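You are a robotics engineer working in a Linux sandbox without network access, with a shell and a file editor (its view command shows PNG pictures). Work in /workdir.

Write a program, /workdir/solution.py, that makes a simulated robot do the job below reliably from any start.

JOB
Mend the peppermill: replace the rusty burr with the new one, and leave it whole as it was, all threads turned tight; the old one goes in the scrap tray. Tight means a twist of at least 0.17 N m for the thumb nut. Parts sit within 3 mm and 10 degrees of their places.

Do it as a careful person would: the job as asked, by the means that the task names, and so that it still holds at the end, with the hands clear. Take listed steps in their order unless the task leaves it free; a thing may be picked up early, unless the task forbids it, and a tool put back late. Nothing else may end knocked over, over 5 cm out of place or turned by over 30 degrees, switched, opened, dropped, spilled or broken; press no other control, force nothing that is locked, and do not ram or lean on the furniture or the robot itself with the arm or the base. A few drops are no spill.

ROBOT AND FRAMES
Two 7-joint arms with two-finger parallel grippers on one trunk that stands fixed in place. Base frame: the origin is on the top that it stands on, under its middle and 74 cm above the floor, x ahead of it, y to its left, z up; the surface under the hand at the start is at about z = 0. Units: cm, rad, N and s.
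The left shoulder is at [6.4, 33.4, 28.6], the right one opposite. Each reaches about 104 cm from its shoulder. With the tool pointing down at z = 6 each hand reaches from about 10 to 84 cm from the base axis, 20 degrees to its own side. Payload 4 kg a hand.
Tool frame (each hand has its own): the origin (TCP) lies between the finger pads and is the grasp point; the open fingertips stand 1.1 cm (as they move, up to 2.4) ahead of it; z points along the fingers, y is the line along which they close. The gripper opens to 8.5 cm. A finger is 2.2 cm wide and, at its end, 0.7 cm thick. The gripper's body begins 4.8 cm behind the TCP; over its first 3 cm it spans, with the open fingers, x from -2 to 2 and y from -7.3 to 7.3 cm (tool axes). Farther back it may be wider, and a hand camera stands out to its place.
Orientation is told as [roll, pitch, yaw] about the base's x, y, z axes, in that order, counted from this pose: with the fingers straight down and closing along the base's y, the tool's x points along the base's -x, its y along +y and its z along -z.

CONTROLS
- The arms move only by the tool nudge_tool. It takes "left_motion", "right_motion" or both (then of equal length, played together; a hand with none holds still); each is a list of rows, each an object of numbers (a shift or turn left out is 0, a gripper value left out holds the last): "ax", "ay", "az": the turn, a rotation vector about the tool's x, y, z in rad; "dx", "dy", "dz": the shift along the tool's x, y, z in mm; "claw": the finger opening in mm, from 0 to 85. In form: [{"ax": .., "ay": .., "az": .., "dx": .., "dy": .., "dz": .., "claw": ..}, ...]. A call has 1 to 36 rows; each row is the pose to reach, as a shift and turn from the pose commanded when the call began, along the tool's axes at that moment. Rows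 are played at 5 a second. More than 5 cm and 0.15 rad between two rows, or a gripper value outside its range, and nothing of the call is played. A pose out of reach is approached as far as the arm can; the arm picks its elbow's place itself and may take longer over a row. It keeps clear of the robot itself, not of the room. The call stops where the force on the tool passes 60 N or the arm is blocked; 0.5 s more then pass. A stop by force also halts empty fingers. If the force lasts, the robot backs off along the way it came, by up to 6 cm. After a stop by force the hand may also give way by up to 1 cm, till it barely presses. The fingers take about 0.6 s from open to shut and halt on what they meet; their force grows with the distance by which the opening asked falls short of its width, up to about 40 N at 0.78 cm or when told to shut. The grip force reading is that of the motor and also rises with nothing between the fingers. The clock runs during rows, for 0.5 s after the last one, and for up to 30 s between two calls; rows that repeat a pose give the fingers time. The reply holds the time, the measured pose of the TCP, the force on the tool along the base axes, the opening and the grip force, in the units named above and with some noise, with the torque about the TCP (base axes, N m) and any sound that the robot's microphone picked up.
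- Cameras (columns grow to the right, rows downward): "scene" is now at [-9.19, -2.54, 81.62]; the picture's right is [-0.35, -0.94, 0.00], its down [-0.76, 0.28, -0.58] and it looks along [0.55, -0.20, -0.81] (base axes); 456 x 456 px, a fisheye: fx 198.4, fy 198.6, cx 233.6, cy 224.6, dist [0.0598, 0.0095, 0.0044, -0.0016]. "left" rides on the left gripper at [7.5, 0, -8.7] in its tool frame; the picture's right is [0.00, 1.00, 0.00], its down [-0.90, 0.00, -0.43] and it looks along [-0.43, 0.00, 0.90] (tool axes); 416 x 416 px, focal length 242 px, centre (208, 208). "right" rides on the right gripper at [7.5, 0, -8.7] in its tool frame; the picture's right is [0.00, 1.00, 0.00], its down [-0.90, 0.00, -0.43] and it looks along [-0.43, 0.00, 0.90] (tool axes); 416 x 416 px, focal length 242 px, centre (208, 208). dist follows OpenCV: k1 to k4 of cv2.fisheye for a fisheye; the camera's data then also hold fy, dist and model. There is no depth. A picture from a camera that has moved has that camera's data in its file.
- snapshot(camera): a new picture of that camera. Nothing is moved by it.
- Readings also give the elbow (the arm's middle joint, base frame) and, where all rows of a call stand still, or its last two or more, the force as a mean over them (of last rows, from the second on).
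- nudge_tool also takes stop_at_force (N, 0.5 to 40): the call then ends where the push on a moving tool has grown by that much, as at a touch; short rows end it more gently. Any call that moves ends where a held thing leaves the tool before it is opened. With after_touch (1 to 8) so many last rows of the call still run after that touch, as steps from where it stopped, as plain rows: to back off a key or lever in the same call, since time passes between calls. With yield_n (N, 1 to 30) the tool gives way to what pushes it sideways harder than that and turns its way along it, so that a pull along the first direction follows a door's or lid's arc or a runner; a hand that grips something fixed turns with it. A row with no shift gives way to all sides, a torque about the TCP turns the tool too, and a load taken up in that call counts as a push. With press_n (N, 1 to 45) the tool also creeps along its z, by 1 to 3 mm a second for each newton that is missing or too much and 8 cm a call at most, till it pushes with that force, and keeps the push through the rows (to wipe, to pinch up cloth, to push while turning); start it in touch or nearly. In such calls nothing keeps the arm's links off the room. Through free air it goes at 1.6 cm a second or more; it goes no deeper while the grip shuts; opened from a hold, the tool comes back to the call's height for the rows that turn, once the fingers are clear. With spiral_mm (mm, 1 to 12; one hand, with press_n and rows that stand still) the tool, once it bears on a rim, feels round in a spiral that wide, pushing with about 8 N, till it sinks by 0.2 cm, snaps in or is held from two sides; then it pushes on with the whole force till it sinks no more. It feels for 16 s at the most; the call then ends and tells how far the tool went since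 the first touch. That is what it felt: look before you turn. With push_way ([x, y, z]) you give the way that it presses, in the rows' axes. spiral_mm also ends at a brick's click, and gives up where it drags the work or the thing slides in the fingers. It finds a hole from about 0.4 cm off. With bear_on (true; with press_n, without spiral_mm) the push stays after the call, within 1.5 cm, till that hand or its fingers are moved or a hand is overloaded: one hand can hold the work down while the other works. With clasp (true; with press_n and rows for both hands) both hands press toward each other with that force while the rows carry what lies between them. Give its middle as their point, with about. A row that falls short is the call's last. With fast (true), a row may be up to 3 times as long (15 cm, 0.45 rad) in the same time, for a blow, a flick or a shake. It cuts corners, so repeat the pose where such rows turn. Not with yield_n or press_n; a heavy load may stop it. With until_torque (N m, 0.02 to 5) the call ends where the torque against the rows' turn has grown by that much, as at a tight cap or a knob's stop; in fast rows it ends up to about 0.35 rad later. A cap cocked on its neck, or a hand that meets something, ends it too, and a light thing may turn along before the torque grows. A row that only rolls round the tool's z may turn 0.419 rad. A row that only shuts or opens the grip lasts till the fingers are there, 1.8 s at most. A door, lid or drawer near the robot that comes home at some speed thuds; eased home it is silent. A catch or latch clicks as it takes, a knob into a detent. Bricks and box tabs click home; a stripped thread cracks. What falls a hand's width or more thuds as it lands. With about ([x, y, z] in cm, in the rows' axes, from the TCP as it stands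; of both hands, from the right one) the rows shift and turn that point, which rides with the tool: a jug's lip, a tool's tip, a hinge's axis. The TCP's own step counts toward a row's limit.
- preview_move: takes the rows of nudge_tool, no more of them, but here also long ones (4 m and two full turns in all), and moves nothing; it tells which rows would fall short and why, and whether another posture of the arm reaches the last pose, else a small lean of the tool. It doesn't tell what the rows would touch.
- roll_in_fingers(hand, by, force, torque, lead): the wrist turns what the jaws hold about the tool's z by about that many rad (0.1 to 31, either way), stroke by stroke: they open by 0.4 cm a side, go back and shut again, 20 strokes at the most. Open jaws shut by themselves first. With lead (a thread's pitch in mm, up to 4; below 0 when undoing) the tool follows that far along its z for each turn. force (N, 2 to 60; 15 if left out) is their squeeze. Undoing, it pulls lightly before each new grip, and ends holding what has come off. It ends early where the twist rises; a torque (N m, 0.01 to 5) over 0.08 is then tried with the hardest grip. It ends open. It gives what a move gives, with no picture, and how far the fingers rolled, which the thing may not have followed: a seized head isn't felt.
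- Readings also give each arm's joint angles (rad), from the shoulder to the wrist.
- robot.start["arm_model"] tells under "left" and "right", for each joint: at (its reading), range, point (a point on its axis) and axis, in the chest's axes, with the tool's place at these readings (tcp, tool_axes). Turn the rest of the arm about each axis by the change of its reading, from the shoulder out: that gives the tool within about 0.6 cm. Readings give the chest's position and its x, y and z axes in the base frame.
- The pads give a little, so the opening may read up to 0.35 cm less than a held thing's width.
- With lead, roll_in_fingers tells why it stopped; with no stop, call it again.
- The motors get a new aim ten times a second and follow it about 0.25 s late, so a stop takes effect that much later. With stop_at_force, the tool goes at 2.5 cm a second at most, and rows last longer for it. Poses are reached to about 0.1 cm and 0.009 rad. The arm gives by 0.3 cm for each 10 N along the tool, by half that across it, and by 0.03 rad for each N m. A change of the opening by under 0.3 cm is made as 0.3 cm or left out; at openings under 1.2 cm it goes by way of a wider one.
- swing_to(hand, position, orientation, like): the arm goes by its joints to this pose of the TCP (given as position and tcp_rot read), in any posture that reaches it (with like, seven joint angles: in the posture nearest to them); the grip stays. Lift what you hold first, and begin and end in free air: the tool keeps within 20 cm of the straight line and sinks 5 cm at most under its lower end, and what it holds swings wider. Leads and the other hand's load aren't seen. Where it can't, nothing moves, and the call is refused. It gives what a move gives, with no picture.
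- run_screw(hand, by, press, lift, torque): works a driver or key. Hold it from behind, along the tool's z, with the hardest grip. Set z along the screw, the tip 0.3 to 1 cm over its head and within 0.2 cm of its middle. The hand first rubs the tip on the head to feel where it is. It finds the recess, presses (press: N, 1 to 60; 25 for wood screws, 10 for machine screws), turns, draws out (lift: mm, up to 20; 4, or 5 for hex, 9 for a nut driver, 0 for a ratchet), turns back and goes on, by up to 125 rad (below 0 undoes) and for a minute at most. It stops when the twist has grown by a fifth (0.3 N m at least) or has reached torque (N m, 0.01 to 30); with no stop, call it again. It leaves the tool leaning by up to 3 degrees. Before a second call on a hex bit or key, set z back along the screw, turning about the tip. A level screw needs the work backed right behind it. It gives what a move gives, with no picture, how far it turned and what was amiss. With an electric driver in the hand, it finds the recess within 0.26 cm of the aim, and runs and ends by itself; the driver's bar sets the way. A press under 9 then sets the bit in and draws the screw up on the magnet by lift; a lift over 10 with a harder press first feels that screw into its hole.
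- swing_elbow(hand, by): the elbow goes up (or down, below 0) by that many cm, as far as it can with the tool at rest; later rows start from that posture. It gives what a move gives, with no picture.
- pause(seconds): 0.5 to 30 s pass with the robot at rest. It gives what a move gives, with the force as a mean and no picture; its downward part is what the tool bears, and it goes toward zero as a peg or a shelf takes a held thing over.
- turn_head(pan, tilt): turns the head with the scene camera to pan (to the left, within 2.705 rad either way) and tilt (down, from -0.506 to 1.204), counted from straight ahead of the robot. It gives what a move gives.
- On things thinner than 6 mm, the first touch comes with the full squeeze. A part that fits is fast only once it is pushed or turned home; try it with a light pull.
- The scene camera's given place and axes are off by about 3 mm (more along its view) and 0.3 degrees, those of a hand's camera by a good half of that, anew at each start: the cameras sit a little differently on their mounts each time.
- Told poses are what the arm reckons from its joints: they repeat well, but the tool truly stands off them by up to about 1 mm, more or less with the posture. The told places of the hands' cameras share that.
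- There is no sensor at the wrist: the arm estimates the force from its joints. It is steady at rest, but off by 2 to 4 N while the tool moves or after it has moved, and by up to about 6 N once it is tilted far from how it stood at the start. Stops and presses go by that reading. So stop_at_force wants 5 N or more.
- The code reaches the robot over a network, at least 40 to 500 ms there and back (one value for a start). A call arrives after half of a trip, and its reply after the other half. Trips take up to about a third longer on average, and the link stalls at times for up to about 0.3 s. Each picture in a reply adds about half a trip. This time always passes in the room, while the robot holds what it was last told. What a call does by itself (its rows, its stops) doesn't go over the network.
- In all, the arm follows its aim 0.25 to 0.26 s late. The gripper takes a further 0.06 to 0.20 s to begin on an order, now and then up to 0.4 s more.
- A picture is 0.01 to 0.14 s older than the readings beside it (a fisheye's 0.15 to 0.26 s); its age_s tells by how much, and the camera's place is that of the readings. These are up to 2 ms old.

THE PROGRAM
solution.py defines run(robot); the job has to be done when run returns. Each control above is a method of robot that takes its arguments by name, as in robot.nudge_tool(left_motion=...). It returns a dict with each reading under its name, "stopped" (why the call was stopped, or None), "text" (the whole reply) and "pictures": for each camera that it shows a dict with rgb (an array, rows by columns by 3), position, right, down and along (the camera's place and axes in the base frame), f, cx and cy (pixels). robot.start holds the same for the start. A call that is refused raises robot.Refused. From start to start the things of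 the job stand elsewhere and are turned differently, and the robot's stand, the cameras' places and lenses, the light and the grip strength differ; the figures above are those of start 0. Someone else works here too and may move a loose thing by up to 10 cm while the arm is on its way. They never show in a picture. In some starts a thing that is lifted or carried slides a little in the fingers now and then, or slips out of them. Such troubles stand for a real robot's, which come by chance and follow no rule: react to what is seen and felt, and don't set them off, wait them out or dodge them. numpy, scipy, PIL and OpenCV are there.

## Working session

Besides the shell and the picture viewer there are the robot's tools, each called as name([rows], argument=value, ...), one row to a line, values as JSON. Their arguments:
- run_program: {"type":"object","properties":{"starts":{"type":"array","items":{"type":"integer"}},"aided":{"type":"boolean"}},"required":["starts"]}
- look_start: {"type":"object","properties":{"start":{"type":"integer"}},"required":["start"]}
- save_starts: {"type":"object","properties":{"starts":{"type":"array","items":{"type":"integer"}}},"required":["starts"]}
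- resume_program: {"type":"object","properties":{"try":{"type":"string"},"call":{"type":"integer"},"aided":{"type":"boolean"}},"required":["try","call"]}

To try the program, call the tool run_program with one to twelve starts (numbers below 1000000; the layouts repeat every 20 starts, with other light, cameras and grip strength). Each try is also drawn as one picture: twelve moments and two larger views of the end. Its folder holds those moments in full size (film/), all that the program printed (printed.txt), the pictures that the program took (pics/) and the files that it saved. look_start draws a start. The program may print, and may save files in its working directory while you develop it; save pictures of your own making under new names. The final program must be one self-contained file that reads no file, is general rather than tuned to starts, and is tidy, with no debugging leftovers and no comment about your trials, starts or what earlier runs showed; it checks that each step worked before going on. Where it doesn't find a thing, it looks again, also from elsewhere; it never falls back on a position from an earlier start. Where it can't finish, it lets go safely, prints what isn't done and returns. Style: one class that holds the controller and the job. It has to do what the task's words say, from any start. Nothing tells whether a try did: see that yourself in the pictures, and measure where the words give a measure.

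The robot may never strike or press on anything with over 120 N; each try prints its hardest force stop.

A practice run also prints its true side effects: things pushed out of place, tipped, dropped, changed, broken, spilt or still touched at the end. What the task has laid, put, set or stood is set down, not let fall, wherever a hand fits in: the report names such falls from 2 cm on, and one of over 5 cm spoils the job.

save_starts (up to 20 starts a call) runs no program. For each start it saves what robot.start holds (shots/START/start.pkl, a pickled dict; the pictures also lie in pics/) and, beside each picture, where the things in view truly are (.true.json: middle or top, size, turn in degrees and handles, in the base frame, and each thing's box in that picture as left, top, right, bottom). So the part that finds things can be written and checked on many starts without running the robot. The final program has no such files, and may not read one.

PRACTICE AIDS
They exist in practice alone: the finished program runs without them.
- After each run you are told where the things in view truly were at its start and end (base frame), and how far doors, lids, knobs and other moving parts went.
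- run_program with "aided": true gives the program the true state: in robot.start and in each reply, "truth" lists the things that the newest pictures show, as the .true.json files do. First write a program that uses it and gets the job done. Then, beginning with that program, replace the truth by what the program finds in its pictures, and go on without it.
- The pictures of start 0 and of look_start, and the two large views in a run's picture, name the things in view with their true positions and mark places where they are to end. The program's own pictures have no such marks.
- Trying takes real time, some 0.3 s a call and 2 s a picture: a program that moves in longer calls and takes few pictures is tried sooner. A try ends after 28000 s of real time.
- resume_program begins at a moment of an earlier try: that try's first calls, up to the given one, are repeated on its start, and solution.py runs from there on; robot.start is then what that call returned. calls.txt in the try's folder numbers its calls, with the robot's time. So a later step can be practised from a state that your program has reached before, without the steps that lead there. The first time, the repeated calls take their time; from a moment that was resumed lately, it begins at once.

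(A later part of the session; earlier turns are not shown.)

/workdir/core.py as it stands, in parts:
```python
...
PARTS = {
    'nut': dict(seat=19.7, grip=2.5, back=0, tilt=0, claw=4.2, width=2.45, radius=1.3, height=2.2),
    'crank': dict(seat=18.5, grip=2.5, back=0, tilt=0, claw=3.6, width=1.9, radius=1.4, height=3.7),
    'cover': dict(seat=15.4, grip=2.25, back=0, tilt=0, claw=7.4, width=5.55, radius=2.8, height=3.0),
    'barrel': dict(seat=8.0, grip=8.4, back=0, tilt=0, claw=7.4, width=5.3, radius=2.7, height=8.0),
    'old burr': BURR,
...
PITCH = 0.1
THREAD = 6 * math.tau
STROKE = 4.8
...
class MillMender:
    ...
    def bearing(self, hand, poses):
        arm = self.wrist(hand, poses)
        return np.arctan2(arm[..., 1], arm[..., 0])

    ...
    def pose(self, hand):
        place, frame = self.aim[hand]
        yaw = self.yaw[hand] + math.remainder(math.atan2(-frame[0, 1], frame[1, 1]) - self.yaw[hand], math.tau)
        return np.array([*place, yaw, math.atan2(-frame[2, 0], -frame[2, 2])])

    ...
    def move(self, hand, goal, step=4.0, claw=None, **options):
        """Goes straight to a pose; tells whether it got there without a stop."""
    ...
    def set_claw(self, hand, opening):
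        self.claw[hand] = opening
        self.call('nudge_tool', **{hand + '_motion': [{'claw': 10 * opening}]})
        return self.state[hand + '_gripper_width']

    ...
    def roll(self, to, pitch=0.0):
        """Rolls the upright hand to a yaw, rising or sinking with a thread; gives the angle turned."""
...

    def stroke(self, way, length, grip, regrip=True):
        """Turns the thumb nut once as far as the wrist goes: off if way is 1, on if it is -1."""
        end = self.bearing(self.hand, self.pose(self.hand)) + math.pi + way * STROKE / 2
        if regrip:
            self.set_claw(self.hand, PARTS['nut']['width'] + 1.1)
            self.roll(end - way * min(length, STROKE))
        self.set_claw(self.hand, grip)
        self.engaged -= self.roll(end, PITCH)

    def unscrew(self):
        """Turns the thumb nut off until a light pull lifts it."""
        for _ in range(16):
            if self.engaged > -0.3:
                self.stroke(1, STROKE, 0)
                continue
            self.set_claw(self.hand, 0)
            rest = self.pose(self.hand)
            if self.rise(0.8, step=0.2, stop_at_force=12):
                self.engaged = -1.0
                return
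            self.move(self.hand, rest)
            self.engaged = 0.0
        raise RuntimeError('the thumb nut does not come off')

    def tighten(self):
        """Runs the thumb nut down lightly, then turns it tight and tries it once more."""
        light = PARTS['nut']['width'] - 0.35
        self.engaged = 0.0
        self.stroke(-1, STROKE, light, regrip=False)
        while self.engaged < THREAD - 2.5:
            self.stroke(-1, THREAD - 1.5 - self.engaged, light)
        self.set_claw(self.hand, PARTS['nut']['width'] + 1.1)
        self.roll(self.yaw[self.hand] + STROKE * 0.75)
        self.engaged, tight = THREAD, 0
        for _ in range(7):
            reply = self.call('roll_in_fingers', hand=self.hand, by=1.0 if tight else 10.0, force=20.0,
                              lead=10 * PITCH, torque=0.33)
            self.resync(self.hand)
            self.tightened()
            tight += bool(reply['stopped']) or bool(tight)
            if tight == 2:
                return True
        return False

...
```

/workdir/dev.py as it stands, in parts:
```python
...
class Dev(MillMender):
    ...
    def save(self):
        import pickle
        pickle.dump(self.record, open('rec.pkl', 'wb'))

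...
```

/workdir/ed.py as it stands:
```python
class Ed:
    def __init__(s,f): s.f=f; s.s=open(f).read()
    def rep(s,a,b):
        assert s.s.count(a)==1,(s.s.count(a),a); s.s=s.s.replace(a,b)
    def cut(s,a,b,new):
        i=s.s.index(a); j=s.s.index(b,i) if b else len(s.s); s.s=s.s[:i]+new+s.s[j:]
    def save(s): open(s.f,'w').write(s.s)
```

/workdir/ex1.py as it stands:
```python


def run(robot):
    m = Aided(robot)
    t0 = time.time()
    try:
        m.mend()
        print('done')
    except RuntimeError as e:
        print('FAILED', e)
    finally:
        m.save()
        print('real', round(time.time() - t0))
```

resume_program(try="019_start25", call=277, aided=true)

```text
start 25: the program ran to its end; ended at 514 s after 98 calls; force stops 0; side effects: mill nut is still touched; picture: runs/021_start25/film.png
truly, at the start (base frame, cm): new burr middle [68.6, -7.9, 1.4], turned -82.0 degrees; mill barrel middle [55.0, -16.0, 12.0], turned 0.0 degrees; domed cover middle [55.0, -16.0, 16.9], turned 0.0 degrees; mill crank middle [58.7, -16.0, 20.4], turned 0.0 degrees; thumb nut middle [55.0, -16.0, 20.8], turned 0.0 degrees; mill scrap top [89.1, -12.9, 0.4], turned -29.0 degrees; leaflet middle [32.9, 5.7, 13.3], turned 6.0 degrees
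truly, at the end (base frame, cm): mill barrel middle [55.0, -16.1, 12.0], turned 0.0 degrees; domed cover middle [55.0, -16.1, 16.9], turned 2.0 degrees; mill crank middle [58.7, -16.1, 20.3], turned -1.0 degrees; thumb nut middle [55.0, -16.0, 20.8], turned 114.0 degrees; rusty burr middle [89.1, -13.0, 1.8], turned -89.0 degrees; mill scrap top [89.2, -12.9, 0.4], turned -29.0 degrees; pepper mill base middle [55.0, -16.0, 10.3], turned 0.0 degrees; leaflet middle [32.9, 5.7, 13.3], turned 6.0 degrees; leaflet middle [81.0, 9.1, 13.3], turned 180.0 degrees; white pizza box left front ear middle [29.6, 52.5, 0.2], turned to -0.0 degrees (shut 90.0, open 0.0); white pizza box front wall middle [29.8, 41.0, 0.2], turned to -0.0 degrees (shut 90.0, open 0.0); white pizza box wall top middle [27.0, 41.0, 0.2], turned to -0.0 degrees (shut 90.0, open 0.0); scrap tray middle [89.2, -12.9, 1.1], turned -29.0 degrees; white pizza box inner wall middle [24.3, 41.0, 0.2], turned to 0.0 degrees (shut 90.0, open 0.0); white pizza box left side middle [41.8, 52.6, 0.2], turned to 0.0 degrees (shut 90.0, open 0.0); white pizza box middle [41.8, 41.0, 0.2], turned -90.0 degrees
truly, parts that move: white pizza box left front ear turns from 90 (shut) to 0 (open) degrees: -0 at the start, -0 to -0 on the way, -0 at the end; white pizza box front wall turns from 90 (shut) to 0 (open) degrees: -0 at the start, -0 to -0 on the way, -0 at the end; white pizza box wall top turns from 90 (shut) to 0 (open) degrees: -0 at the start, -0 to -0 on the way, -0 at the end; white pizza box inner wall turns from 90 (shut) to 0 (open) degrees: 0 at the start, 0 to 0 on the way, 0 at the end; white pizza box left side turns from 90 (shut) to 0 (open) degrees: 0 at the start, 0 to 0 on the way, 0 at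 the end; white pizza box right front ear turns from 90 (shut) to 0 (open) degrees: -0 at the start, -0 to -0 on the way, -0 at the end
.0 crank [58.8, -16.0, 20.1] 1.0 5 base [55.0, -16.0] 1.0 9.6
stroke 422 [55.0, -16.05, 22.89] F [0.0, 0.0, -2.8] nut [55.0, -16.0, 21.2] 40.0 crank [58.8, -16.0, 20.1] 1.0 5 base [55.0, -16.0] 1.0 14.4
stroke 433 [54.99, -16.04, 22.81] F [0.2, 0.5, -1.9] nut [55.0, -16.0, 21.1] 130.0 crank [58.8, -16.0, 20.1] 1.0 5 base [55.0, -16.0] 1.0 19.2
stroke 444 [54.99, -16.02, 22.79] F [1.8, 1.6, -4.0] nut [55.0, -16.0, 21.0] -140.0 crank [58.8, -16.1, 20.1] 1.0 5 base [55.0, -16.0] 1.0 24.0
stroke 454 [54.98, -16.05, 22.63] F [1.7, 2.0, -2.6] nut [55.0, -16.0, 20.9] -51.0 crank [58.8, -16.1, 20.1] 1.0 5 base [55.0, -16.0] 1.0 28.8
stroke 465 [54.98, -16.06, 22.58] F [0.2, 0.2, -2.5] nut [55.0, -16.0, 20.9] 40.0 crank [58.8, -16.1, 20.2] 0.0 3 base [55.0, -16.0] 1.0 33.6
stroke 473 [55.01, -16.0, 22.58] F [3.2, 0.9, -1.9] nut [55.0, -16.0, 20.8] -100.0 crank [58.7, -16.1, 20.3] -1.0 2 base [55.0, -16.0] 0.0 36.2
small 476 [54.98, -16.1, 22.58] F [0.5, -0.2, -2.1] nut [55.0, -16.0, 20.8] -117.0 crank [58.7, -16.1, 20.3] -1.0 1 base [55.0, -16.0] 1.0 36.5
small 480 [54.98, -16.11, 22.57] F [0.3, 1.1, -3.7] nut [55.0, -16.0, 20.8] -135.0 crank [58.7, -16.1, 20.3] -1.0 1 base [55.0, -16.0] 0.0 36.8
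small 484 [54.99, -16.07, 22.57] F [0.0, 1.5, -2.0] nut [55.0, -16.0, 20.8] -152.0 crank [58.7, -16.1, 20.3] -1.0 1 base [55.0, -16.0] 0.0 37.1
small 488 [54.98, -16.07, 22.53] F [2.7, 2.2, -2.9] nut [55.0, -16.0, 20.8] -169.0 crank [58.7, -16.1, 20.3] -1.0 1 base [55.0, -16.0] 0.0 37.4
small 491 [54.96, -16.13, 22.56] F [1.5, 0.0, -1.1] nut [55.0, -16.0, 20.8] 174.0 crank [58.7, -16.1, 20.3] -1.0 0 base [55.0, -16.0] 0.0 37.7
small 495 [54.96, -16.1, 22.59] F [1.1, 1.4, -2.2] nut [55.0, -16.0, 20.8] 157.0 crank [58.7, -16.1, 20.3] -1.0 0 base [55.0, -16.0] 0.0 38.0
small 499 [54.96, -16.13, 22.53] F [-1.1, 0.9, -3.8] nut [55.0, -16.0, 20.8] 139.0 crank [58.7, -16.1, 20.3] -1.0 0 base [55.0, -16.0] 0.0 38.3
small 503 [54.97, -16.07, 22.59] F [-0.4, 1.5, -2.0] nut [55.0, -16.0, 20.8] 129.0 crank [58.7, -16.1, 20.3] -1.0 0 base [55.0, -16.0] 0.0 38.6
small 507 [54.94, -16.12, 22.59] F [-1.1, -0.3, -2.2] nut [55.0, -16.0, 20.8] 123.0 crank [58.7, -16.1, 20.3] -1.0 0 base [55.0, -16.0] 0.0 38.9
small 511 [54.96, -16.09, 22.59] F [0.8, -0.8, -3.4] nut [55.0, -16.0, 20.8] 119.0 crank [58.7, -16.1, 20.3] -1.0 0 base [55.0, -16.0] 0.0 39.2
small 514 [54.95, -16.1, 22.59] F [-0.1, 1.8, -3.0] nut [55.0, -16.0, 20.8] 114.0 crank [58.7, -16.1, 20.3] -1.0 0 base [55.0, -16.0] 0.0 39.5
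```

```bash
cd /workdir && python3 - <<'EOF'
from ed import Ed
e=Ed('core.py')
e.rep("'nut': dict(seat=19.7, grip=2.5,","'nut': dict(seat=19.7, grip=2.8,")
e.cut("    def stroke(","    def unscrew(",'''    def stroke(self, way, length, grip):
        """Turns the thumb nut with a fresh grip: off if way is 1, on if it is -1."""
        end = self.bearing(self.hand, self.pose(self.hand)) + math.pi + way * STROKE / 2
        self.set_claw(self.hand, PARTS['nut']['width'] + 1.1)
        self.roll(end - way * min(length, STROKE))
        self.set_claw(self.hand, grip)
        self.engaged -= self.roll(end, PITCH)

''')
e.rep("""        light = PARTS['nut']['width'] - 0.35
        self.engaged = 0.0
        self.stroke(-1, STROKE, light, regrip=False)
        while self.engaged < THREAD - 2.5:
            self.stroke(-1, THREAD - 1.5 - self.engaged, light)
        self.set_claw(self.hand, PARTS['nut']['width'] + 1.1)
""","""        nut = PARTS['nut']
        self.engaged = -self.roll(self.yaw[self.hand] - 2.0, PITCH)
        self.set_claw(self.hand, nut['width'] + 1.1)
        height = nut['seat'] + nut['grip'] + PITCH * (THREAD - self.engaged) / math.tau
        self.move(self.hand, [*self.things['mill'][:2], height + 0.1, self.yaw[self.hand], 0])
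        while self.engaged < THREAD - 2.5:
            self.stroke(-1, THREAD - 1.5 - self.engaged, nut['width'] - 0.35)
        self.set_claw(self.hand, nut['width'] + 1.1)
""")
e.save()
EOF
cat core.py dev.py ex1.py > solution.py; python3 -c "import ast;ast.parse(open('solution.py').read())"
```

```text
(no output)
```

run_program(starts=[118,117,102,103,104,106,110,111], aided=true)

```text
start 118: the program ran to its end; ended at 198 s after 129 calls; force stops 2, the hardest at 80 N; side effects: pide leaflet tipped; pide leaflet was pushed out of place; pide leaflet is still touched; mill barrel is still touched; mill lid is still touched; picture: runs/022_start118/film.png
truly, at the start (base frame, cm): new burr middle [2.5, -21.7, 1.4], turned -130.0 degrees; mill barrel middle [14.0, 5.0, 12.0], turned -90.0 degrees; domed cover middle [14.0, 5.0, 16.9], turned -90.0 degrees; mill crank middle [14.0, 1.3, 20.4], turned -90.0 degrees; thumb nut middle [14.0, 5.0, 20.8], turned -90.0 degrees; mill scrap top [19.8, -9.6, 0.4], turned -50.0 degrees; leaflet middle [39.1, -21.0, 13.3], turned 90.0 degrees; leaflet middle [37.1, 25.5, 13.3], turned -74.0 degrees; white pizza box right side middle [59.4, 18.2, 0.2], turned to 0.0 degrees (shut 90.0, open 0.0); white pizza box right back ear middle [59.5, 6.1, 0.2], turned to 0.0 degrees (shut 90.0, open 0.0); meat pide middle [57.5, -30.5, 2.1], turned 92.0 degrees; white pizza box right front ear middle [59.4, 30.4, 0.2], turned to -0.0 degrees (shut 90.0, open 0.0); white pizza box right lid wing middle [60.4, -5.8, 0.2], turned to 0.0 degrees (shut 90.0, open 0.0); spinach pide middle [65.0, -30.5, 2.1], turned 88.0 degrees; scrap tray middle [19.8, -9.6, 1.1], turned -50.0 degrees; white pizza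 box middle [71.0, 18.2, 0.2], turned -180.0 degrees
truly, at the end (base frame, cm): new burr middle [2.5, -21.7, 1.4], turned -130.0 degrees; mill barrel middle [58.2, -47.4, 5.8], turned -50.0 degrees; domed cover middle [58.2, -47.8, 10.6], turned -46.0 degrees; mill crank middle [9.8, 20.5, 1.9], turned -180.0 degrees; thumb nut middle [1.5, 18.0, 1.1], turned -46.0 degrees; rusty burr middle [14.0, 5.0, 10.1], turned -90.0 degrees; mill scrap top [19.8, -9.6, 0.4], turned -50.0 degrees; leaflet middle [56.2, -37.9, 4.7], turned 87.0 degrees; baking board middle [65.0, -30.5, 0.6], turned 90.0 degrees; cheese pide middle [72.5, -30.5, 2.1], turned 93.0 degrees; white pizza box lid flap middle [71.0, -16.6, 0.2], turned to -0.0 degrees (shut 90.0, open 0.0); leaflet middle [37.1, 25.5, 13.3], turned -74.0 degrees; white pizza box right lid wing middle [60.4, -5.8, 0.2], turned to -0.0 degrees (shut 90.0, open 0.0); white pizza box lid middle [71.0, -5.5, 0.2], turned to 0.0 degrees (shut 90.0, open 0.0)
truly, parts that move: white pizza box right side turns from 90 (shut) to 0 (open) degrees: 0 at the start, 0 to 0 on the way, 0 at the end; white pizza box right back ear turns from 90 (shut) to 0 (open) degrees: 0 at the start, 0 to 0 on the way, 0 at the end; white pizza box right front ear turns from 90 (shut) to 0 (open) degrees: -0 at the start, -0 to -0 on the way, -0 at the end; white pizza box right lid wing turns from 90 (shut) to 0 (open) degrees: 0 at the start, 0 to 0 on the way, -0 at the end; white pizza box back wall turns from 90 (shut) to 0 (open) degrees: -0 at the start, -0 to -0 on the way, -0 at the end; white pizza box front wall turns from 90 (shut) to 0 (open) degrees: -0 at the start, -0 to -0 on the way, -0 at the end; white pizza box wall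 top turns from 90 (shut) to 0 (open) degrees: -0 at the start, -0 to -0 on the way, -0 at the end; white pizza box inner wall turns from 90 (shut) to 0 (open) degrees: 0 at the start, 0 to 0 on the way, 0 at the end
FAILED no way to bring the cover to the table
real 270

start 117: the program ran to its end; ended at 511 s after 303 calls; force stops 0; side effects: none; picture: runs/022_start117/film.png
truly, at the start (base frame, cm): new burr middle [2.8, 10.2, 1.4], turned -61.0 degrees; mill barrel middle [14.0, 5.0, 12.0], turned -90.0 degrees; domed cover middle [14.0, 5.0, 16.9], turned -90.0 degrees; mill crank middle [14.0, 1.3, 20.4], turned -90.0 degrees; thumb nut middle [14.0, 5.0, 20.8], turned -90.0 degrees; mill scrap top [10.4, -13.0, 0.4], turned -175.0 degrees; leaflet middle [39.1, -21.0, 13.3], turned 90.0 degrees; leaflet middle [41.2, 36.4, 13.3], turned -94.0 degrees; white pizza box right lid wing middle [60.4, -5.8, 0.2], turned to 0.0 degrees (shut 90.0, open 0.0); white pizza box right back ear middle [59.5, 6.1, 0.2], turned to 0.0 degrees (shut 90.0, open 0.0)
truly, at the end (base frame, cm): new burr middle [13.9, 5.0, 10.1], turned -112.0 degrees; mill barrel middle [14.0, 5.1, 12.0], turned -89.0 degrees; domed cover middle [14.0, 5.1, 16.9], turned -90.0 degrees; mill crank middle [13.9, 1.3, 20.3], turned -92.0 degrees; thumb nut middle [14.0, 5.0, 20.8], turned 174.0 degrees; rusty burr middle [10.4, -13.0, 1.8], turned -135.0 degrees; mill scrap top [10.4, -13.0, 0.4], turned -175.0 degrees; leaflet middle [41.2, 36.4, 13.3], turned -94.0 degrees; leaflet middle [39.1, -21.0, 13.3], turned 90.0 degrees
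truly, parts that move: white pizza box right lid wing turns from 90 (shut) to 0 (open) degrees: 0 at the start, 0 to 0 on the way, 0 at the end; white pizza box right back ear turns from 90 (shut) to 0 (open) degrees: 0 at the start, 0 to 0 on the way, 0 at the end; white pizza box right front ear turns from 90 (shut) to 0 (open) degrees: -0 at the start, -0 to -0 on the way, -0 at the end; white pizza box right side turns from 90 (shut) to 0 (open) degrees: 0 at the start, 0 to 0 on the way, 0 at the end; white pizza box front wall turns from 90 (shut) to 0 (open) degrees: -0 at the start, -0 to -0 on the way, -0 at the end; white pizza box wall top turns from 90 (shut) to 0 (open) degrees: -0 at the start, -0 to -0 on the way, -0 at the end; white pizza box inner wall turns from 90 (shut) to 0 (open) degrees: 0 at the start, 0 to 0 on the way, 0 at the end; white pizza box lid flap turns from 90 (shut) to 0 (open) degrees: 0 at the start, 0 to 0 on the way, 0 at the end
done
real 671

start 102: the program ran to its end; ended at 499 s after 299 calls; force stops 0; side effects: none; picture: runs/022_start102/film.png
truly, at the start (base frame, cm): new burr middle [50.2, 50.7, 1.4], turned 23.0 degrees; mill barrel middle [55.0, 36.0, 12.0], turned -180.0 degrees; domed cover middle [55.0, 36.0, 16.9], turned -180.0 degrees; mill crank middle [51.3, 36.0, 20.4], turned -180.0 degrees; thumb nut middle [55.0, 36.0, 20.8], turned -180.0 degrees; mill scrap top [38.0, 41.3, 0.4], turned -53.0 degrees; leaflet middle [29.0, 10.9, 13.3], turned 0.0 degrees; white pizza box right lid wing middle [44.2, -10.4, 0.2], turned to 0.0 degrees (shut 90.0, open 0.0); white pizza box right back ear middle [56.2, -9.4, 0.2], turned to 0.0 degrees (shut 90.0, open 0.0); scrap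 tray middle [38.0, 41.3, 1.1], turned -53.0 degrees
truly, at the end (base frame, cm): mill barrel middle [55.0, 36.0, 12.0], turned 177.0 degrees; domed cover middle [55.0, 36.0, 16.9], turned 179.0 degrees; mill crank middle [51.3, 36.1, 20.3], turned 179.0 degrees; thumb nut middle [55.0, 36.0, 20.8], turned -168.0 degrees; rusty burr middle [38.0, 41.2, 1.8], turned -180.0 degrees; mill scrap top [38.0, 41.3, 0.4], turned -53.0 degrees; scrap tray middle [38.0, 41.3, 1.1], turned -53.0 degrees
truly, parts that move: white pizza box right lid wing turns from 90 (shut) to 0 (open) degrees: 0 at the start, 0 to 0 on the way, 0 at the end; white pizza box right back ear turns from 90 (shut) to 0 (open) degrees: 0 at the start, 0 to 0 on the way, 0 at the end; white pizza box lid turns from 90 (shut) to 0 (open) degrees: 0 at the start, 0 to 0 on the way, 0 at the end; white pizza box back wall turns from 90 (shut) to 0 (open) degrees: -0 at the start, -0 to -0 on the way, -0 at the end; white pizza box lid flap turns from 90 (shut) to 0 (open) degrees: 0 at the start, 0 to 0 on the way, 0 at the end; white pizza box left lid wing turns from 90 (shut) to 0 (open) degrees: 0 at the start, 0 to 0 on the way, 0 at the end; white pizza box left back ear turns from 90 (shut) to 0 (open) degrees: 0 at the start, 0 to 0 on the way, 0 at the end; white pizza box right side turns from 90 (shut) to 0 (open) degrees: 0 at the start, 0 to 0 on the way, 0 at the end
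done
real 623

start 103: the program ran to its end; ended at 526 s after 300 calls; force stops 0; side effects: none; picture: runs/022_start103/film.png
truly, at the start (base frame, cm): new burr middle [23.4, 41.1, 1.4], turned -25.0 degrees; mill barrel middle [55.0, 36.0, 12.0], turned -180.0 degrees; domed cover middle [55.0, 36.0, 16.9], turned -180.0 degrees; mill crank middle [51.3, 36.0, 20.4], turned -180.0 degrees; thumb nut middle [55.0, 36.0, 20.8], turned -180.0 degrees; mill scrap top [37.0, 35.8, 0.4], turned -58.0 degrees; leaflet middle [29.0, 10.9, 13.3], turned 0.0 degrees; white pizza box right lid wing middle [44.2, -10.4, 0.2], turned to 0.0 degrees (shut 90.0, open 0.0); white pizza box right back ear middle [56.2, -9.4, 0.2], turned to 0.0 degrees (shut 90.0, open 0.0)
truly, at the end (base frame, cm): mill barrel middle [55.1, 36.0, 12.0], turned -180.0 degrees; domed cover middle [55.0, 36.1, 16.9], turned -179.0 degrees; mill crank middle [51.3, 36.1, 20.3], turned 179.0 degrees; thumb nut middle [55.0, 36.0, 20.8], turned 173.0 degrees; rusty burr middle [36.9, 35.8, 1.8], turned 157.0 degrees; mill scrap top [37.0, 35.8, 0.4], turned -58.0 degrees; scrap tray middle [37.0, 35.8, 1.1], turned -58.0 degrees
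truly, parts that move: white pizza box right lid wing turns from 90 (shut) to 0 (open) degrees: 0 at the start, 0 to 0 on the way, 0 at the end; white pizza box right back ear turns from 90 (shut) to 0 (open) degrees: 0 at the start, 0 to 0 on the way, 0 at the end; white pizza box lid turns from 90 (shut) to 0 (open) degrees: 0 at the start, 0 to 0 on the way, 0 at the end; white pizza box back wall turns from 90 (shut) to 0 (open) degrees: -0 at the start, -0 to -0 on the way, -0 at the end; white pizza box lid flap turns from 90 (shut) to 0 (open) degrees: 0 at the start, 0 to 0 on the way, 0 at the end; white pizza box left lid wing turns from 90 (shut) to 0 (open) degrees: 0 at the start, 0 to 0 on the way, 0 at the end; white pizza box left back ear turns from 90 (shut) to 0 (open) degrees: 0 at the start, 0 to 0 on the way, 0 at the end; white pizza box right side turns from 90 (shut) to 0 (open) degrees: 0 at the start, 0 to 0 on the way, 0 at the end
done
real 662

start 104: the program ran to its end; ended at 527 s after 306 calls; force stops 0; side effects: none; picture: runs/022_start104/film.png
truly, at the start (base frame, cm): new burr middle [58.7, -32.1, 1.4], turned -97.0 degrees; mill barrel middle [50.0, -21.0, 12.0], turned 0.0 degrees; domed cover middle [50.0, -21.0, 16.9], turned 0.0 degrees; mill crank middle [53.7, -21.0, 20.4], turned 0.0 degrees; thumb nut middle [50.0, -21.0, 20.8], turned 0.0 degrees; mill scrap top [79.6, -32.6, 0.4], turned 55.0 degrees; leaflet middle [29.4, 4.5, 13.3], turned -13.0 degrees
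truly, at the end (base frame, cm): mill barrel middle [50.0, -21.0, 12.0], turned 0.0 degrees; domed cover middle [50.0, -21.0, 16.9], turned 0.0 degrees; mill crank middle [53.6, -21.0, 20.3], turned -1.0 degrees; mill scrap top [79.6, -32.6, 0.4], turned 55.0 degrees; white pizza box left front ear middle [24.6, 47.5, 0.2], turned to -0.0 degrees (shut 90.0, open 0.0); white pizza box left side middle [36.8, 47.6, 0.2], turned to 0.0 degrees (shut 90.0, open 0.0); white pizza box front wall middle [24.8, 36.0, 0.2], turned to -0.0 degrees (shut 90.0, open 0.0); white pizza box middle [36.8, 36.0, 0.2], turned -90.0 degrees; white pizza box wall top middle [22.0, 36.0, 0.2], turned to -0.0 degrees (shut 90.0, open 0.0); white pizza box inner wall middle [19.3, 36.0, 0.2], turned to 0.0 degrees (shut 90.0, open 0.0); white pizza box left back ear middle [48.9, 47.5, 0.2], turned to 0.0 degrees (shut 90.0, open 0.0)
truly, parts that move: white pizza box right back ear turns from 90 (shut) to 0 (open) degrees: 0 at the start, 0 to 0 on the way, 0 at the end; white pizza box right side turns from 90 (shut) to 0 (open) degrees: 0 at the start, 0 to 0 on the way, 0 at the end; white pizza box right lid wing turns from 90 (shut) to 0 (open) degrees: 0 at the start, 0 to 0 on the way, 0 at the end; white pizza box back wall turns from 90 (shut) to 0 (open) degrees: -0 at the start, -0 to -0 on the way, -0 at the end; white pizza box right front ear turns from 90 (shut) to 0 (open) degrees: -0 at the start, -0 to -0 on the way, -0 at the end; white pizza box lid turns from 90 (shut) to 0 (open) degrees: 0 at the start, 0 to 0 on the way, 0 at the end; white pizza box left back ear turns from 90 (shut) to 0 (open) degrees: 0 at the start, 0 to 0 on the way, 0 at the end; white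 pizza box left lid wing turns from 90 (shut) to 0 (open) degrees: 0 at the start, 0 to 0 on the way, 0 at the end
done
real 685

start 106: the program ran to its end; ended at 524 s after 299 calls; force stops 0; side effects: none; picture: runs/022_start106/film.png
truly, at the start (base frame, cm): new burr middle [64.8, -28.2, 1.4], turned 81.0 degrees; mill barrel middle [55.0, -16.0, 12.0], turned 0.0 degrees; domed cover middle [55.0, -16.0, 16.9], turned 0.0 degrees; mill crank middle [58.7, -16.0, 20.4], turned 0.0 degrees; thumb nut middle [55.0, -16.0, 20.8], turned 0.0 degrees; mill scrap top [82.1, -26.7, 0.4], turned 26.0 degrees; leaflet middle [32.2, 9.1, 13.3], turned -7.0 degrees; pepper mill base middle [55.0, -16.0, 10.3], turned 0.0 degrees
truly, at the end (base frame, cm): mill barrel middle [55.0, -15.9, 12.0], turned 0.0 degrees; domed cover middle [55.1, -15.9, 16.9], turned 0.0 degrees; mill crank middle [58.7, -16.1, 20.3], turned -1.0 degrees; mill scrap top [82.1, -26.7, 0.4], turned 26.0 degrees; white pizza box left front ear middle [29.6, 52.5, 0.2], turned to -0.0 degrees (shut 90.0, open 0.0); white pizza box front wall middle [29.8, 41.0, 0.2], turned to -0.0 degrees (shut 90.0, open 0.0); white pizza box wall top middle [27.0, 41.0, 0.2], turned to -0.0 degrees (shut 90.0, open 0.0); white pizza box inner wall middle [24.3, 41.0, 0.2], turned to 0.0 degrees (shut 90.0, open 0.0); white pizza box left side middle [41.8, 52.6, 0.2], turned to 0.0 degrees (shut 90.0, open 0.0); white pizza box middle [41.8, 41.0, 0.2], turned -90.0 degrees; white pizza box right front ear middle [29.6, 29.4, 0.2], turned to -0.0 degrees (shut 90.0, open 0.0)
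truly, parts that move: white pizza box right back ear turns from 90 (shut) to 0 (open) degrees: 0 at the start, 0 to 0 on the way, 0 at the end; white pizza box right side turns from 90 (shut) to 0 (open) degrees: 0 at the start, 0 to 0 on the way, 0 at the end; white pizza box right front ear turns from 90 (shut) to 0 (open) degrees: -0 at the start, -0 to -0 on the way, -0 at the end; white pizza box right lid wing turns from 90 (shut) to 0 (open) degrees: 0 at the start, 0 to 0 on the way, 0 at the end; white pizza box back wall turns from 90 (shut) to 0 (open) degrees: -0 at the start, -0 to -0 on the way, -0 at the end; white pizza box lid turns from 90 (shut) to 0 (open) degrees: 0 at the start, 0 to 0 on the way, 0 at the end; white pizza box left back ear turns from 90 (shut) to 0 (open) degrees: 0 at the start, 0 to 0 on the way, 0 at the end; white pizza box front wall turns from 90 (shut) to 0 (open) degrees: -0 at the start, -0 to -0 on the way, -0 at the end
done
real 648

start 110: the program ran to its end; ended at 492 s after 301 calls; force stops 0; side effects: none; picture: runs/022_start110/film.png
truly, at the start (base frame, cm): new burr middle [33.9, 32.2, 1.4], turned 92.0 degrees; mill barrel middle [55.0, 36.0, 12.0], turned 180.0 degrees; domed cover middle [55.0, 36.0, 16.9], turned 180.0 degrees; mill crank middle [51.3, 36.0, 20.4], turned 180.0 degrees; thumb nut middle [55.0, 36.0, 20.8], turned -180.0 degrees; mill scrap top [36.0, 42.9, 0.4], turned -111.0 degrees; leaflet middle [29.0, 10.9, 13.3], turned 0.0 degrees; scrap tray middle [36.0, 42.9, 1.1], turned -111.0 degrees; pepper mill base middle [55.0, 36.0, 10.3], turned 180.0 degrees
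truly, at the end (base frame, cm): mill barrel middle [55.0, 35.7, 12.0], turned 179.0 degrees; domed cover middle [55.0, 35.8, 16.9], turned 179.0 degrees; mill crank middle [51.3, 35.8, 20.3], turned 179.0 degrees; thumb nut middle [55.0, 35.8, 20.8], turned 120.0 degrees; rusty burr middle [36.1, 43.0, 1.8], turned 158.0 degrees; mill scrap top [36.0, 42.9, 0.4], turned -111.0 degrees; scrap tray middle [36.0, 42.9, 1.1], turned -111.0 degrees
truly, parts that move: white pizza box right lid wing turns from 90 (shut) to 0 (open) degrees: 0 at the start, 0 to 0 on the way, 0 at the end; white pizza box lid turns from 90 (shut) to 0 (open) degrees: 0 at the start, 0 to 0 on the way, 0 at the end; white pizza box lid flap turns from 90 (shut) to 0 (open) degrees: 0 at the start, 0 to 0 on the way, 0 at the end; white pizza box right back ear turns from 90 (shut) to 0 (open) degrees: 0 at the start, 0 to 0 on the way, 0 at the end; white pizza box back wall turns from 90 (shut) to 0 (open) degrees: -0 at the start, -0 to -0 on the way, -0 at the end; white pizza box left lid wing turns from 90 (shut) to 0 (open) degrees: 0 at the start, 0 to 0 on the way, 0 at the end; white pizza box left back ear turns from 90 (shut) to 0 (open) degrees: 0 at the start, 0 to 0 on the way, 0 at the end; white pizza box left side turns from 90 (shut) to 0 (open) degrees: 0 at the start, 0 to 0 on the way, 0 at the end
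done
real 675

start 111: the program ran to its end; ended at 257 s after 159 calls; force stops 0; side effects: none; picture: runs/022_start111/film.png
truly, at the start (base frame, cm): new burr middle [44.9, 38.6, 1.4], turned -56.0 degrees; mill barrel middle [55.0, 36.0, 12.0], turned -180.0 degrees; domed cover middle [55.0, 36.0, 16.9], turned -180.0 degrees; mill crank middle [51.3, 36.0, 20.4], turned -180.0 degrees; thumb nut middle [55.0, 36.0, 20.8], turned -180.0 degrees; mill scrap top [27.8, 43.9, 0.4], turned 147.0 degrees; leaflet middle [29.0, 10.9, 13.3], turned 0.0 degrees; white pizza box right lid wing middle [44.2, -10.4, 0.2], turned to 0.0 degrees (shut 90.0, open 0.0); meat pide middle [19.5, -7.5, 2.1], turned 2.0 degrees; white pizza box right back ear middle [56.2, -9.4, 0.2], turned to 0.0 degrees (shut 90.0, open 0.0); spinach pide middle [19.5, -15.0, 2.1], turned -2.0 degrees; baking board middle [19.5, -15.0, 0.6], turned 0.0 degrees; white pizza box lid flap middle [33.5, -21.0, 0.2], turned to 0.0 degrees (shut 90.0, open 0.0); white pizza box lid middle [44.6, -21.0, 0.2], turned to 0.0 degrees (shut 90.0, open 0.0); scrap tray middle [27.8, 43.9, 1.1], turned 147.0 degrees
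truly, at the end (base frame, cm): new burr middle [44.9, 38.6, 1.4], turned -56.0 degrees; mill barrel middle [64.1, 54.0, 4.0], turned -179.0 degrees; domed cover middle [68.9, 44.3, 1.5], turned 158.0 degrees; rusty burr middle [27.8, 43.9, 1.8], turned 157.0 degrees; mill scrap top [27.8, 43.9, 0.4], turned 147.0 degrees; scrap tray middle [27.8, 43.9, 1.1], turned 147.0 degrees; pepper mill base middle [54.9, 35.9, 10.3], turned -179.0 degrees; leaflet middle [29.0, 10.9, 13.3], turned 0.0 degrees
truly, parts that move: white pizza box right lid wing turns from 90 (shut) to 0 (open) degrees: 0 at the start, 0 to 0 on the way, 0 at the end; white pizza box right back ear turns from 90 (shut) to 0 (open) degrees: 0 at the start, 0 to 0 on the way, 0 at the end; white pizza box lid flap turns from 90 (shut) to 0 (open) degrees: 0 at the start, 0 to 0 on the way, 0 at the end; white pizza box lid turns from 90 (shut) to 0 (open) degrees: 0 at the start, 0 to 0 on the way, 0 at the end; white pizza box back wall turns from 90 (shut) to 0 (open) degrees: -0 at the start, -0 to -0 on the way, -0 at the end; white pizza box left lid wing turns from 90 (shut) to 0 (open) degrees: 0 at the start, 0 to 0 on the way, 0 at the end; white pizza box left back ear turns from 90 (shut) to 0 (open) degrees: 0 at the start, 0 to 0 on the way, 0 at the end; white pizza box left side turns from 90 (shut) to 0 (open) degrees: 0 at the start, 0 to 0 on the way, 0 at the end
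FAILED neither hand finds a way to move the new burr
real 325
```

```bash
cd /workdir && grep -h "SHIFTED\|LOST\|MOVED" runs/022_*/log.txt | cut -c1-130 | head -20; for s in 118 117 102 103 104 106 110 111; do echo $s $(grep -c refused runs/022_start$s/log.txt) $(grep MOUNT runs/022_start$s/log.txt | awk '{print $NF}') $(grep -c spiral runs/022_start$s/log.txt); done; grep -A40 "TRANSFER cover" runs/022_start118/log.txt | grep -v "refused\|SHIFTED" | cut -c1-270 | head -20;  tail -n 3 runs/022_start111/log.txt | cut -c1-250
```

```text
 185.1 SHIFTED mill barrel [14.0, 5.0, 12.0] -> [14.0, 4.9, 19.7] -90.0 -90.0 tilt 0
 187.2 SHIFTED mill barrel [14.0, 4.9, 19.7] -> [14.0, 5.0, 27.3] -90.0 -90.0 tilt 0
 190.1 SHIFTED mill barrel [14.0, 5.0, 27.3] -> [54.1, -6.4, 27.3] -90.0 -67.0 tilt 0
 193.4 SHIFTED mill barrel [54.1, -6.4, 27.3] -> [57.6, -45.2, 6.2] -67.0 -48.0 tilt 6
 195.1 SHIFTED mill barrel [57.6, -45.2, 6.2] -> [58.3, -46.6, 5.8] -48.0 -47.0 tilt 8
118 12 0
117 3 0.02 -0.03 0.05 -0.03 -0.05 0
102 0 -0.03 0.04 0.26 -0.05 -0.03 0
103 0 -0.0 -0.04 -0.0 -0.05 -0.07 0
104 0 0.0 0.1 0.07 -0.04 -0.02 0
106 0 0.08 0.0 0.01 -0.06 -0.06 0
110 0 0.02 0.02 0.13 -0.0 0.06 1
111 0 0
 172.5 TRANSFER cover table
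 176.2   . nudge r  [13.81, 12.68, 27.07] [0.0, 0.002, 2.354] F [-0.7, 0.0, 0.8] w 8.51 q [-1.2, -0.6, -2.1, 1.5, -0.5, 1.4, -1.7] e [-4.0, -13.0, 64.0]  
 177.2   . nudge r  [14.02, 4.89, 27.06] [-0.002, -0.004, 2.355] F [-0.3, 1.2, 0.5] w 8.51 q [-1.0, -0.4, -2.0, 1.7, -0.4, 1.3, -1.7] e [-4.0, -20.0, 67.0]  
 177.2 SPOT cover [14.    5.   15.4  -1.57] was [14.    5.   15.4  -1.57] tilt 0 mill [14.    5.    0.   -1.57]
 178.8   . nudge r  [13.98, 4.96, 21.54] [0.0, 0.002, 2.354] F [0.5, -0.1, 0.6] w 7.44 q [-1.1, -0.5, -2.1, 1.8, -0.4, 1.1, -1.6] e [-4.0, -17.0, 66.0]  
 181.2   . nudge r {'stop_at_force': 9} [13.98, 5.01, 17.65] [0.0, 0.002, 2.356] F [0.5, 0.4, 0.6] w 7.44 q [-1.1, -0.5, -2.1, 1.9, -0.5, 1.0, -1.6] e [-5.0, -14.0, 65.0]  
 182.9   . nudge r  [13.98, 5.01, 17.69] [-0.002, 0.0, 2.356] F [0.0, 0.6, 0.3] w 5.41 q [-1.1, -0.5, -2.1, 1.9, -0.5, 1.0, -1.6] e [-5.0, -14.0, 65.0]  
 185.1   . nudge r  [13.99, 4.93, 25.38] [-0.002, 0.0, 2.356] F [0.2, 0.7, -2.6] w 5.41 q [-1.1, -0.4, -2.1, 1.7, -0.4, 1.2, -1.7] e [-4.0, -19.0, 67.0]  [in hand [0.01, 0.02, -0.01] tilt 0]
 187.2   . nudge r  [14.01, 4.99, 32.99] [-0.002, 0.0, 2.354] F [0.6, 0.5, -3.3] w 5.41 q [-1.0, -0.3, -2.0, 1.5, -0.3, 1.4, -1.8] e [-3.0, -21.0, 68.0]  [in hand [-0.04, 0.0, -0.1] tilt 0]
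 190.1   . nudge r  [54.12, -6.44, 32.97] [-0.004, 0.0, 2.749] F [-0.1, 0.2, -1.9] w 5.41 q [-2.3, -0.7, -2.3, 0.9, -0.5, 1.7, -0.5] e [23.0, -12.0, 61.0]  [in hand [-0.05, -0.02, -0.02] tilt 0]
 193.4   . nudge r  [57.53, -45.55, 11.31] [0.021, 0.028, 3.119] F [-0.7, -0.2, 0.6] w 5.44 q [-2.9, -0.8, -2.3, 1.5, -0.7, 1.1, 0.8] e [37.0, -25.0, 56.0]  13 (right hand): the force on the tool passed its limit at 73 N (the readings are from after the stop) stops so f
 195.1   . nudge r  [58.34, -47.17, 9.87] [0.01, 0.042, -3.117] F [4.3, 11.2, 54.9] w 5.92 q [-3.0, -0.9, -2.3, 1.5, -0.8, 1.1, 0.9] e [38.0, -26.0, 55.0]  stops so far: 1, the hardest at 73 N [in hand [-0.12, 0.02, -1.02] tilt 8]
 196.2   . nudge r  [58.24, -47.25, 9.57] [0.023, 0.04, -3.116] F [-1.1, -0.2, -1.2] w 5.63 q [-3.0, -0.9, -2.2, 1.5, -0.8, 1.1, 0.9] e [38.0, -26.0, 55.0]  1 (right hand): the force on the tool passed its limit at 80 N (the readings are from after the stop) stops so fa
 197.7   . nudge r  [58.14, -47.67, 8.95] [-0.012, 0.037, -3.128] F [8.5, 6.2, 39.2] w 5.6 q [-3.0, -0.9, -2.3, 1.5, -0.8, 1.1, 0.9] e [39.0, -27.0, 54.0]  stops so far: 2, the hardest at 80 N [in hand [0.03, 0.13, -2.14] tilt 6]
 257.1   . nudge l  [28.28, 44.28, 9.55] [0.0, -0.548, -2.356] F [0.9, -0.9, -1.8] w 8.52 q [-0.5, 0.6, 0.1, 2.0, -0.2, 1.1, -0.0] e [27.0, 45.0, 63.0]  
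 257.1 SPOT old burr [27.8  43.9   0.4   2.74] was [27.81 43.87  0.38 -3.52] tilt 0 mill [54.9  35.9   0.   -3.12]
 257.1 TRANSFER new burr mill
```

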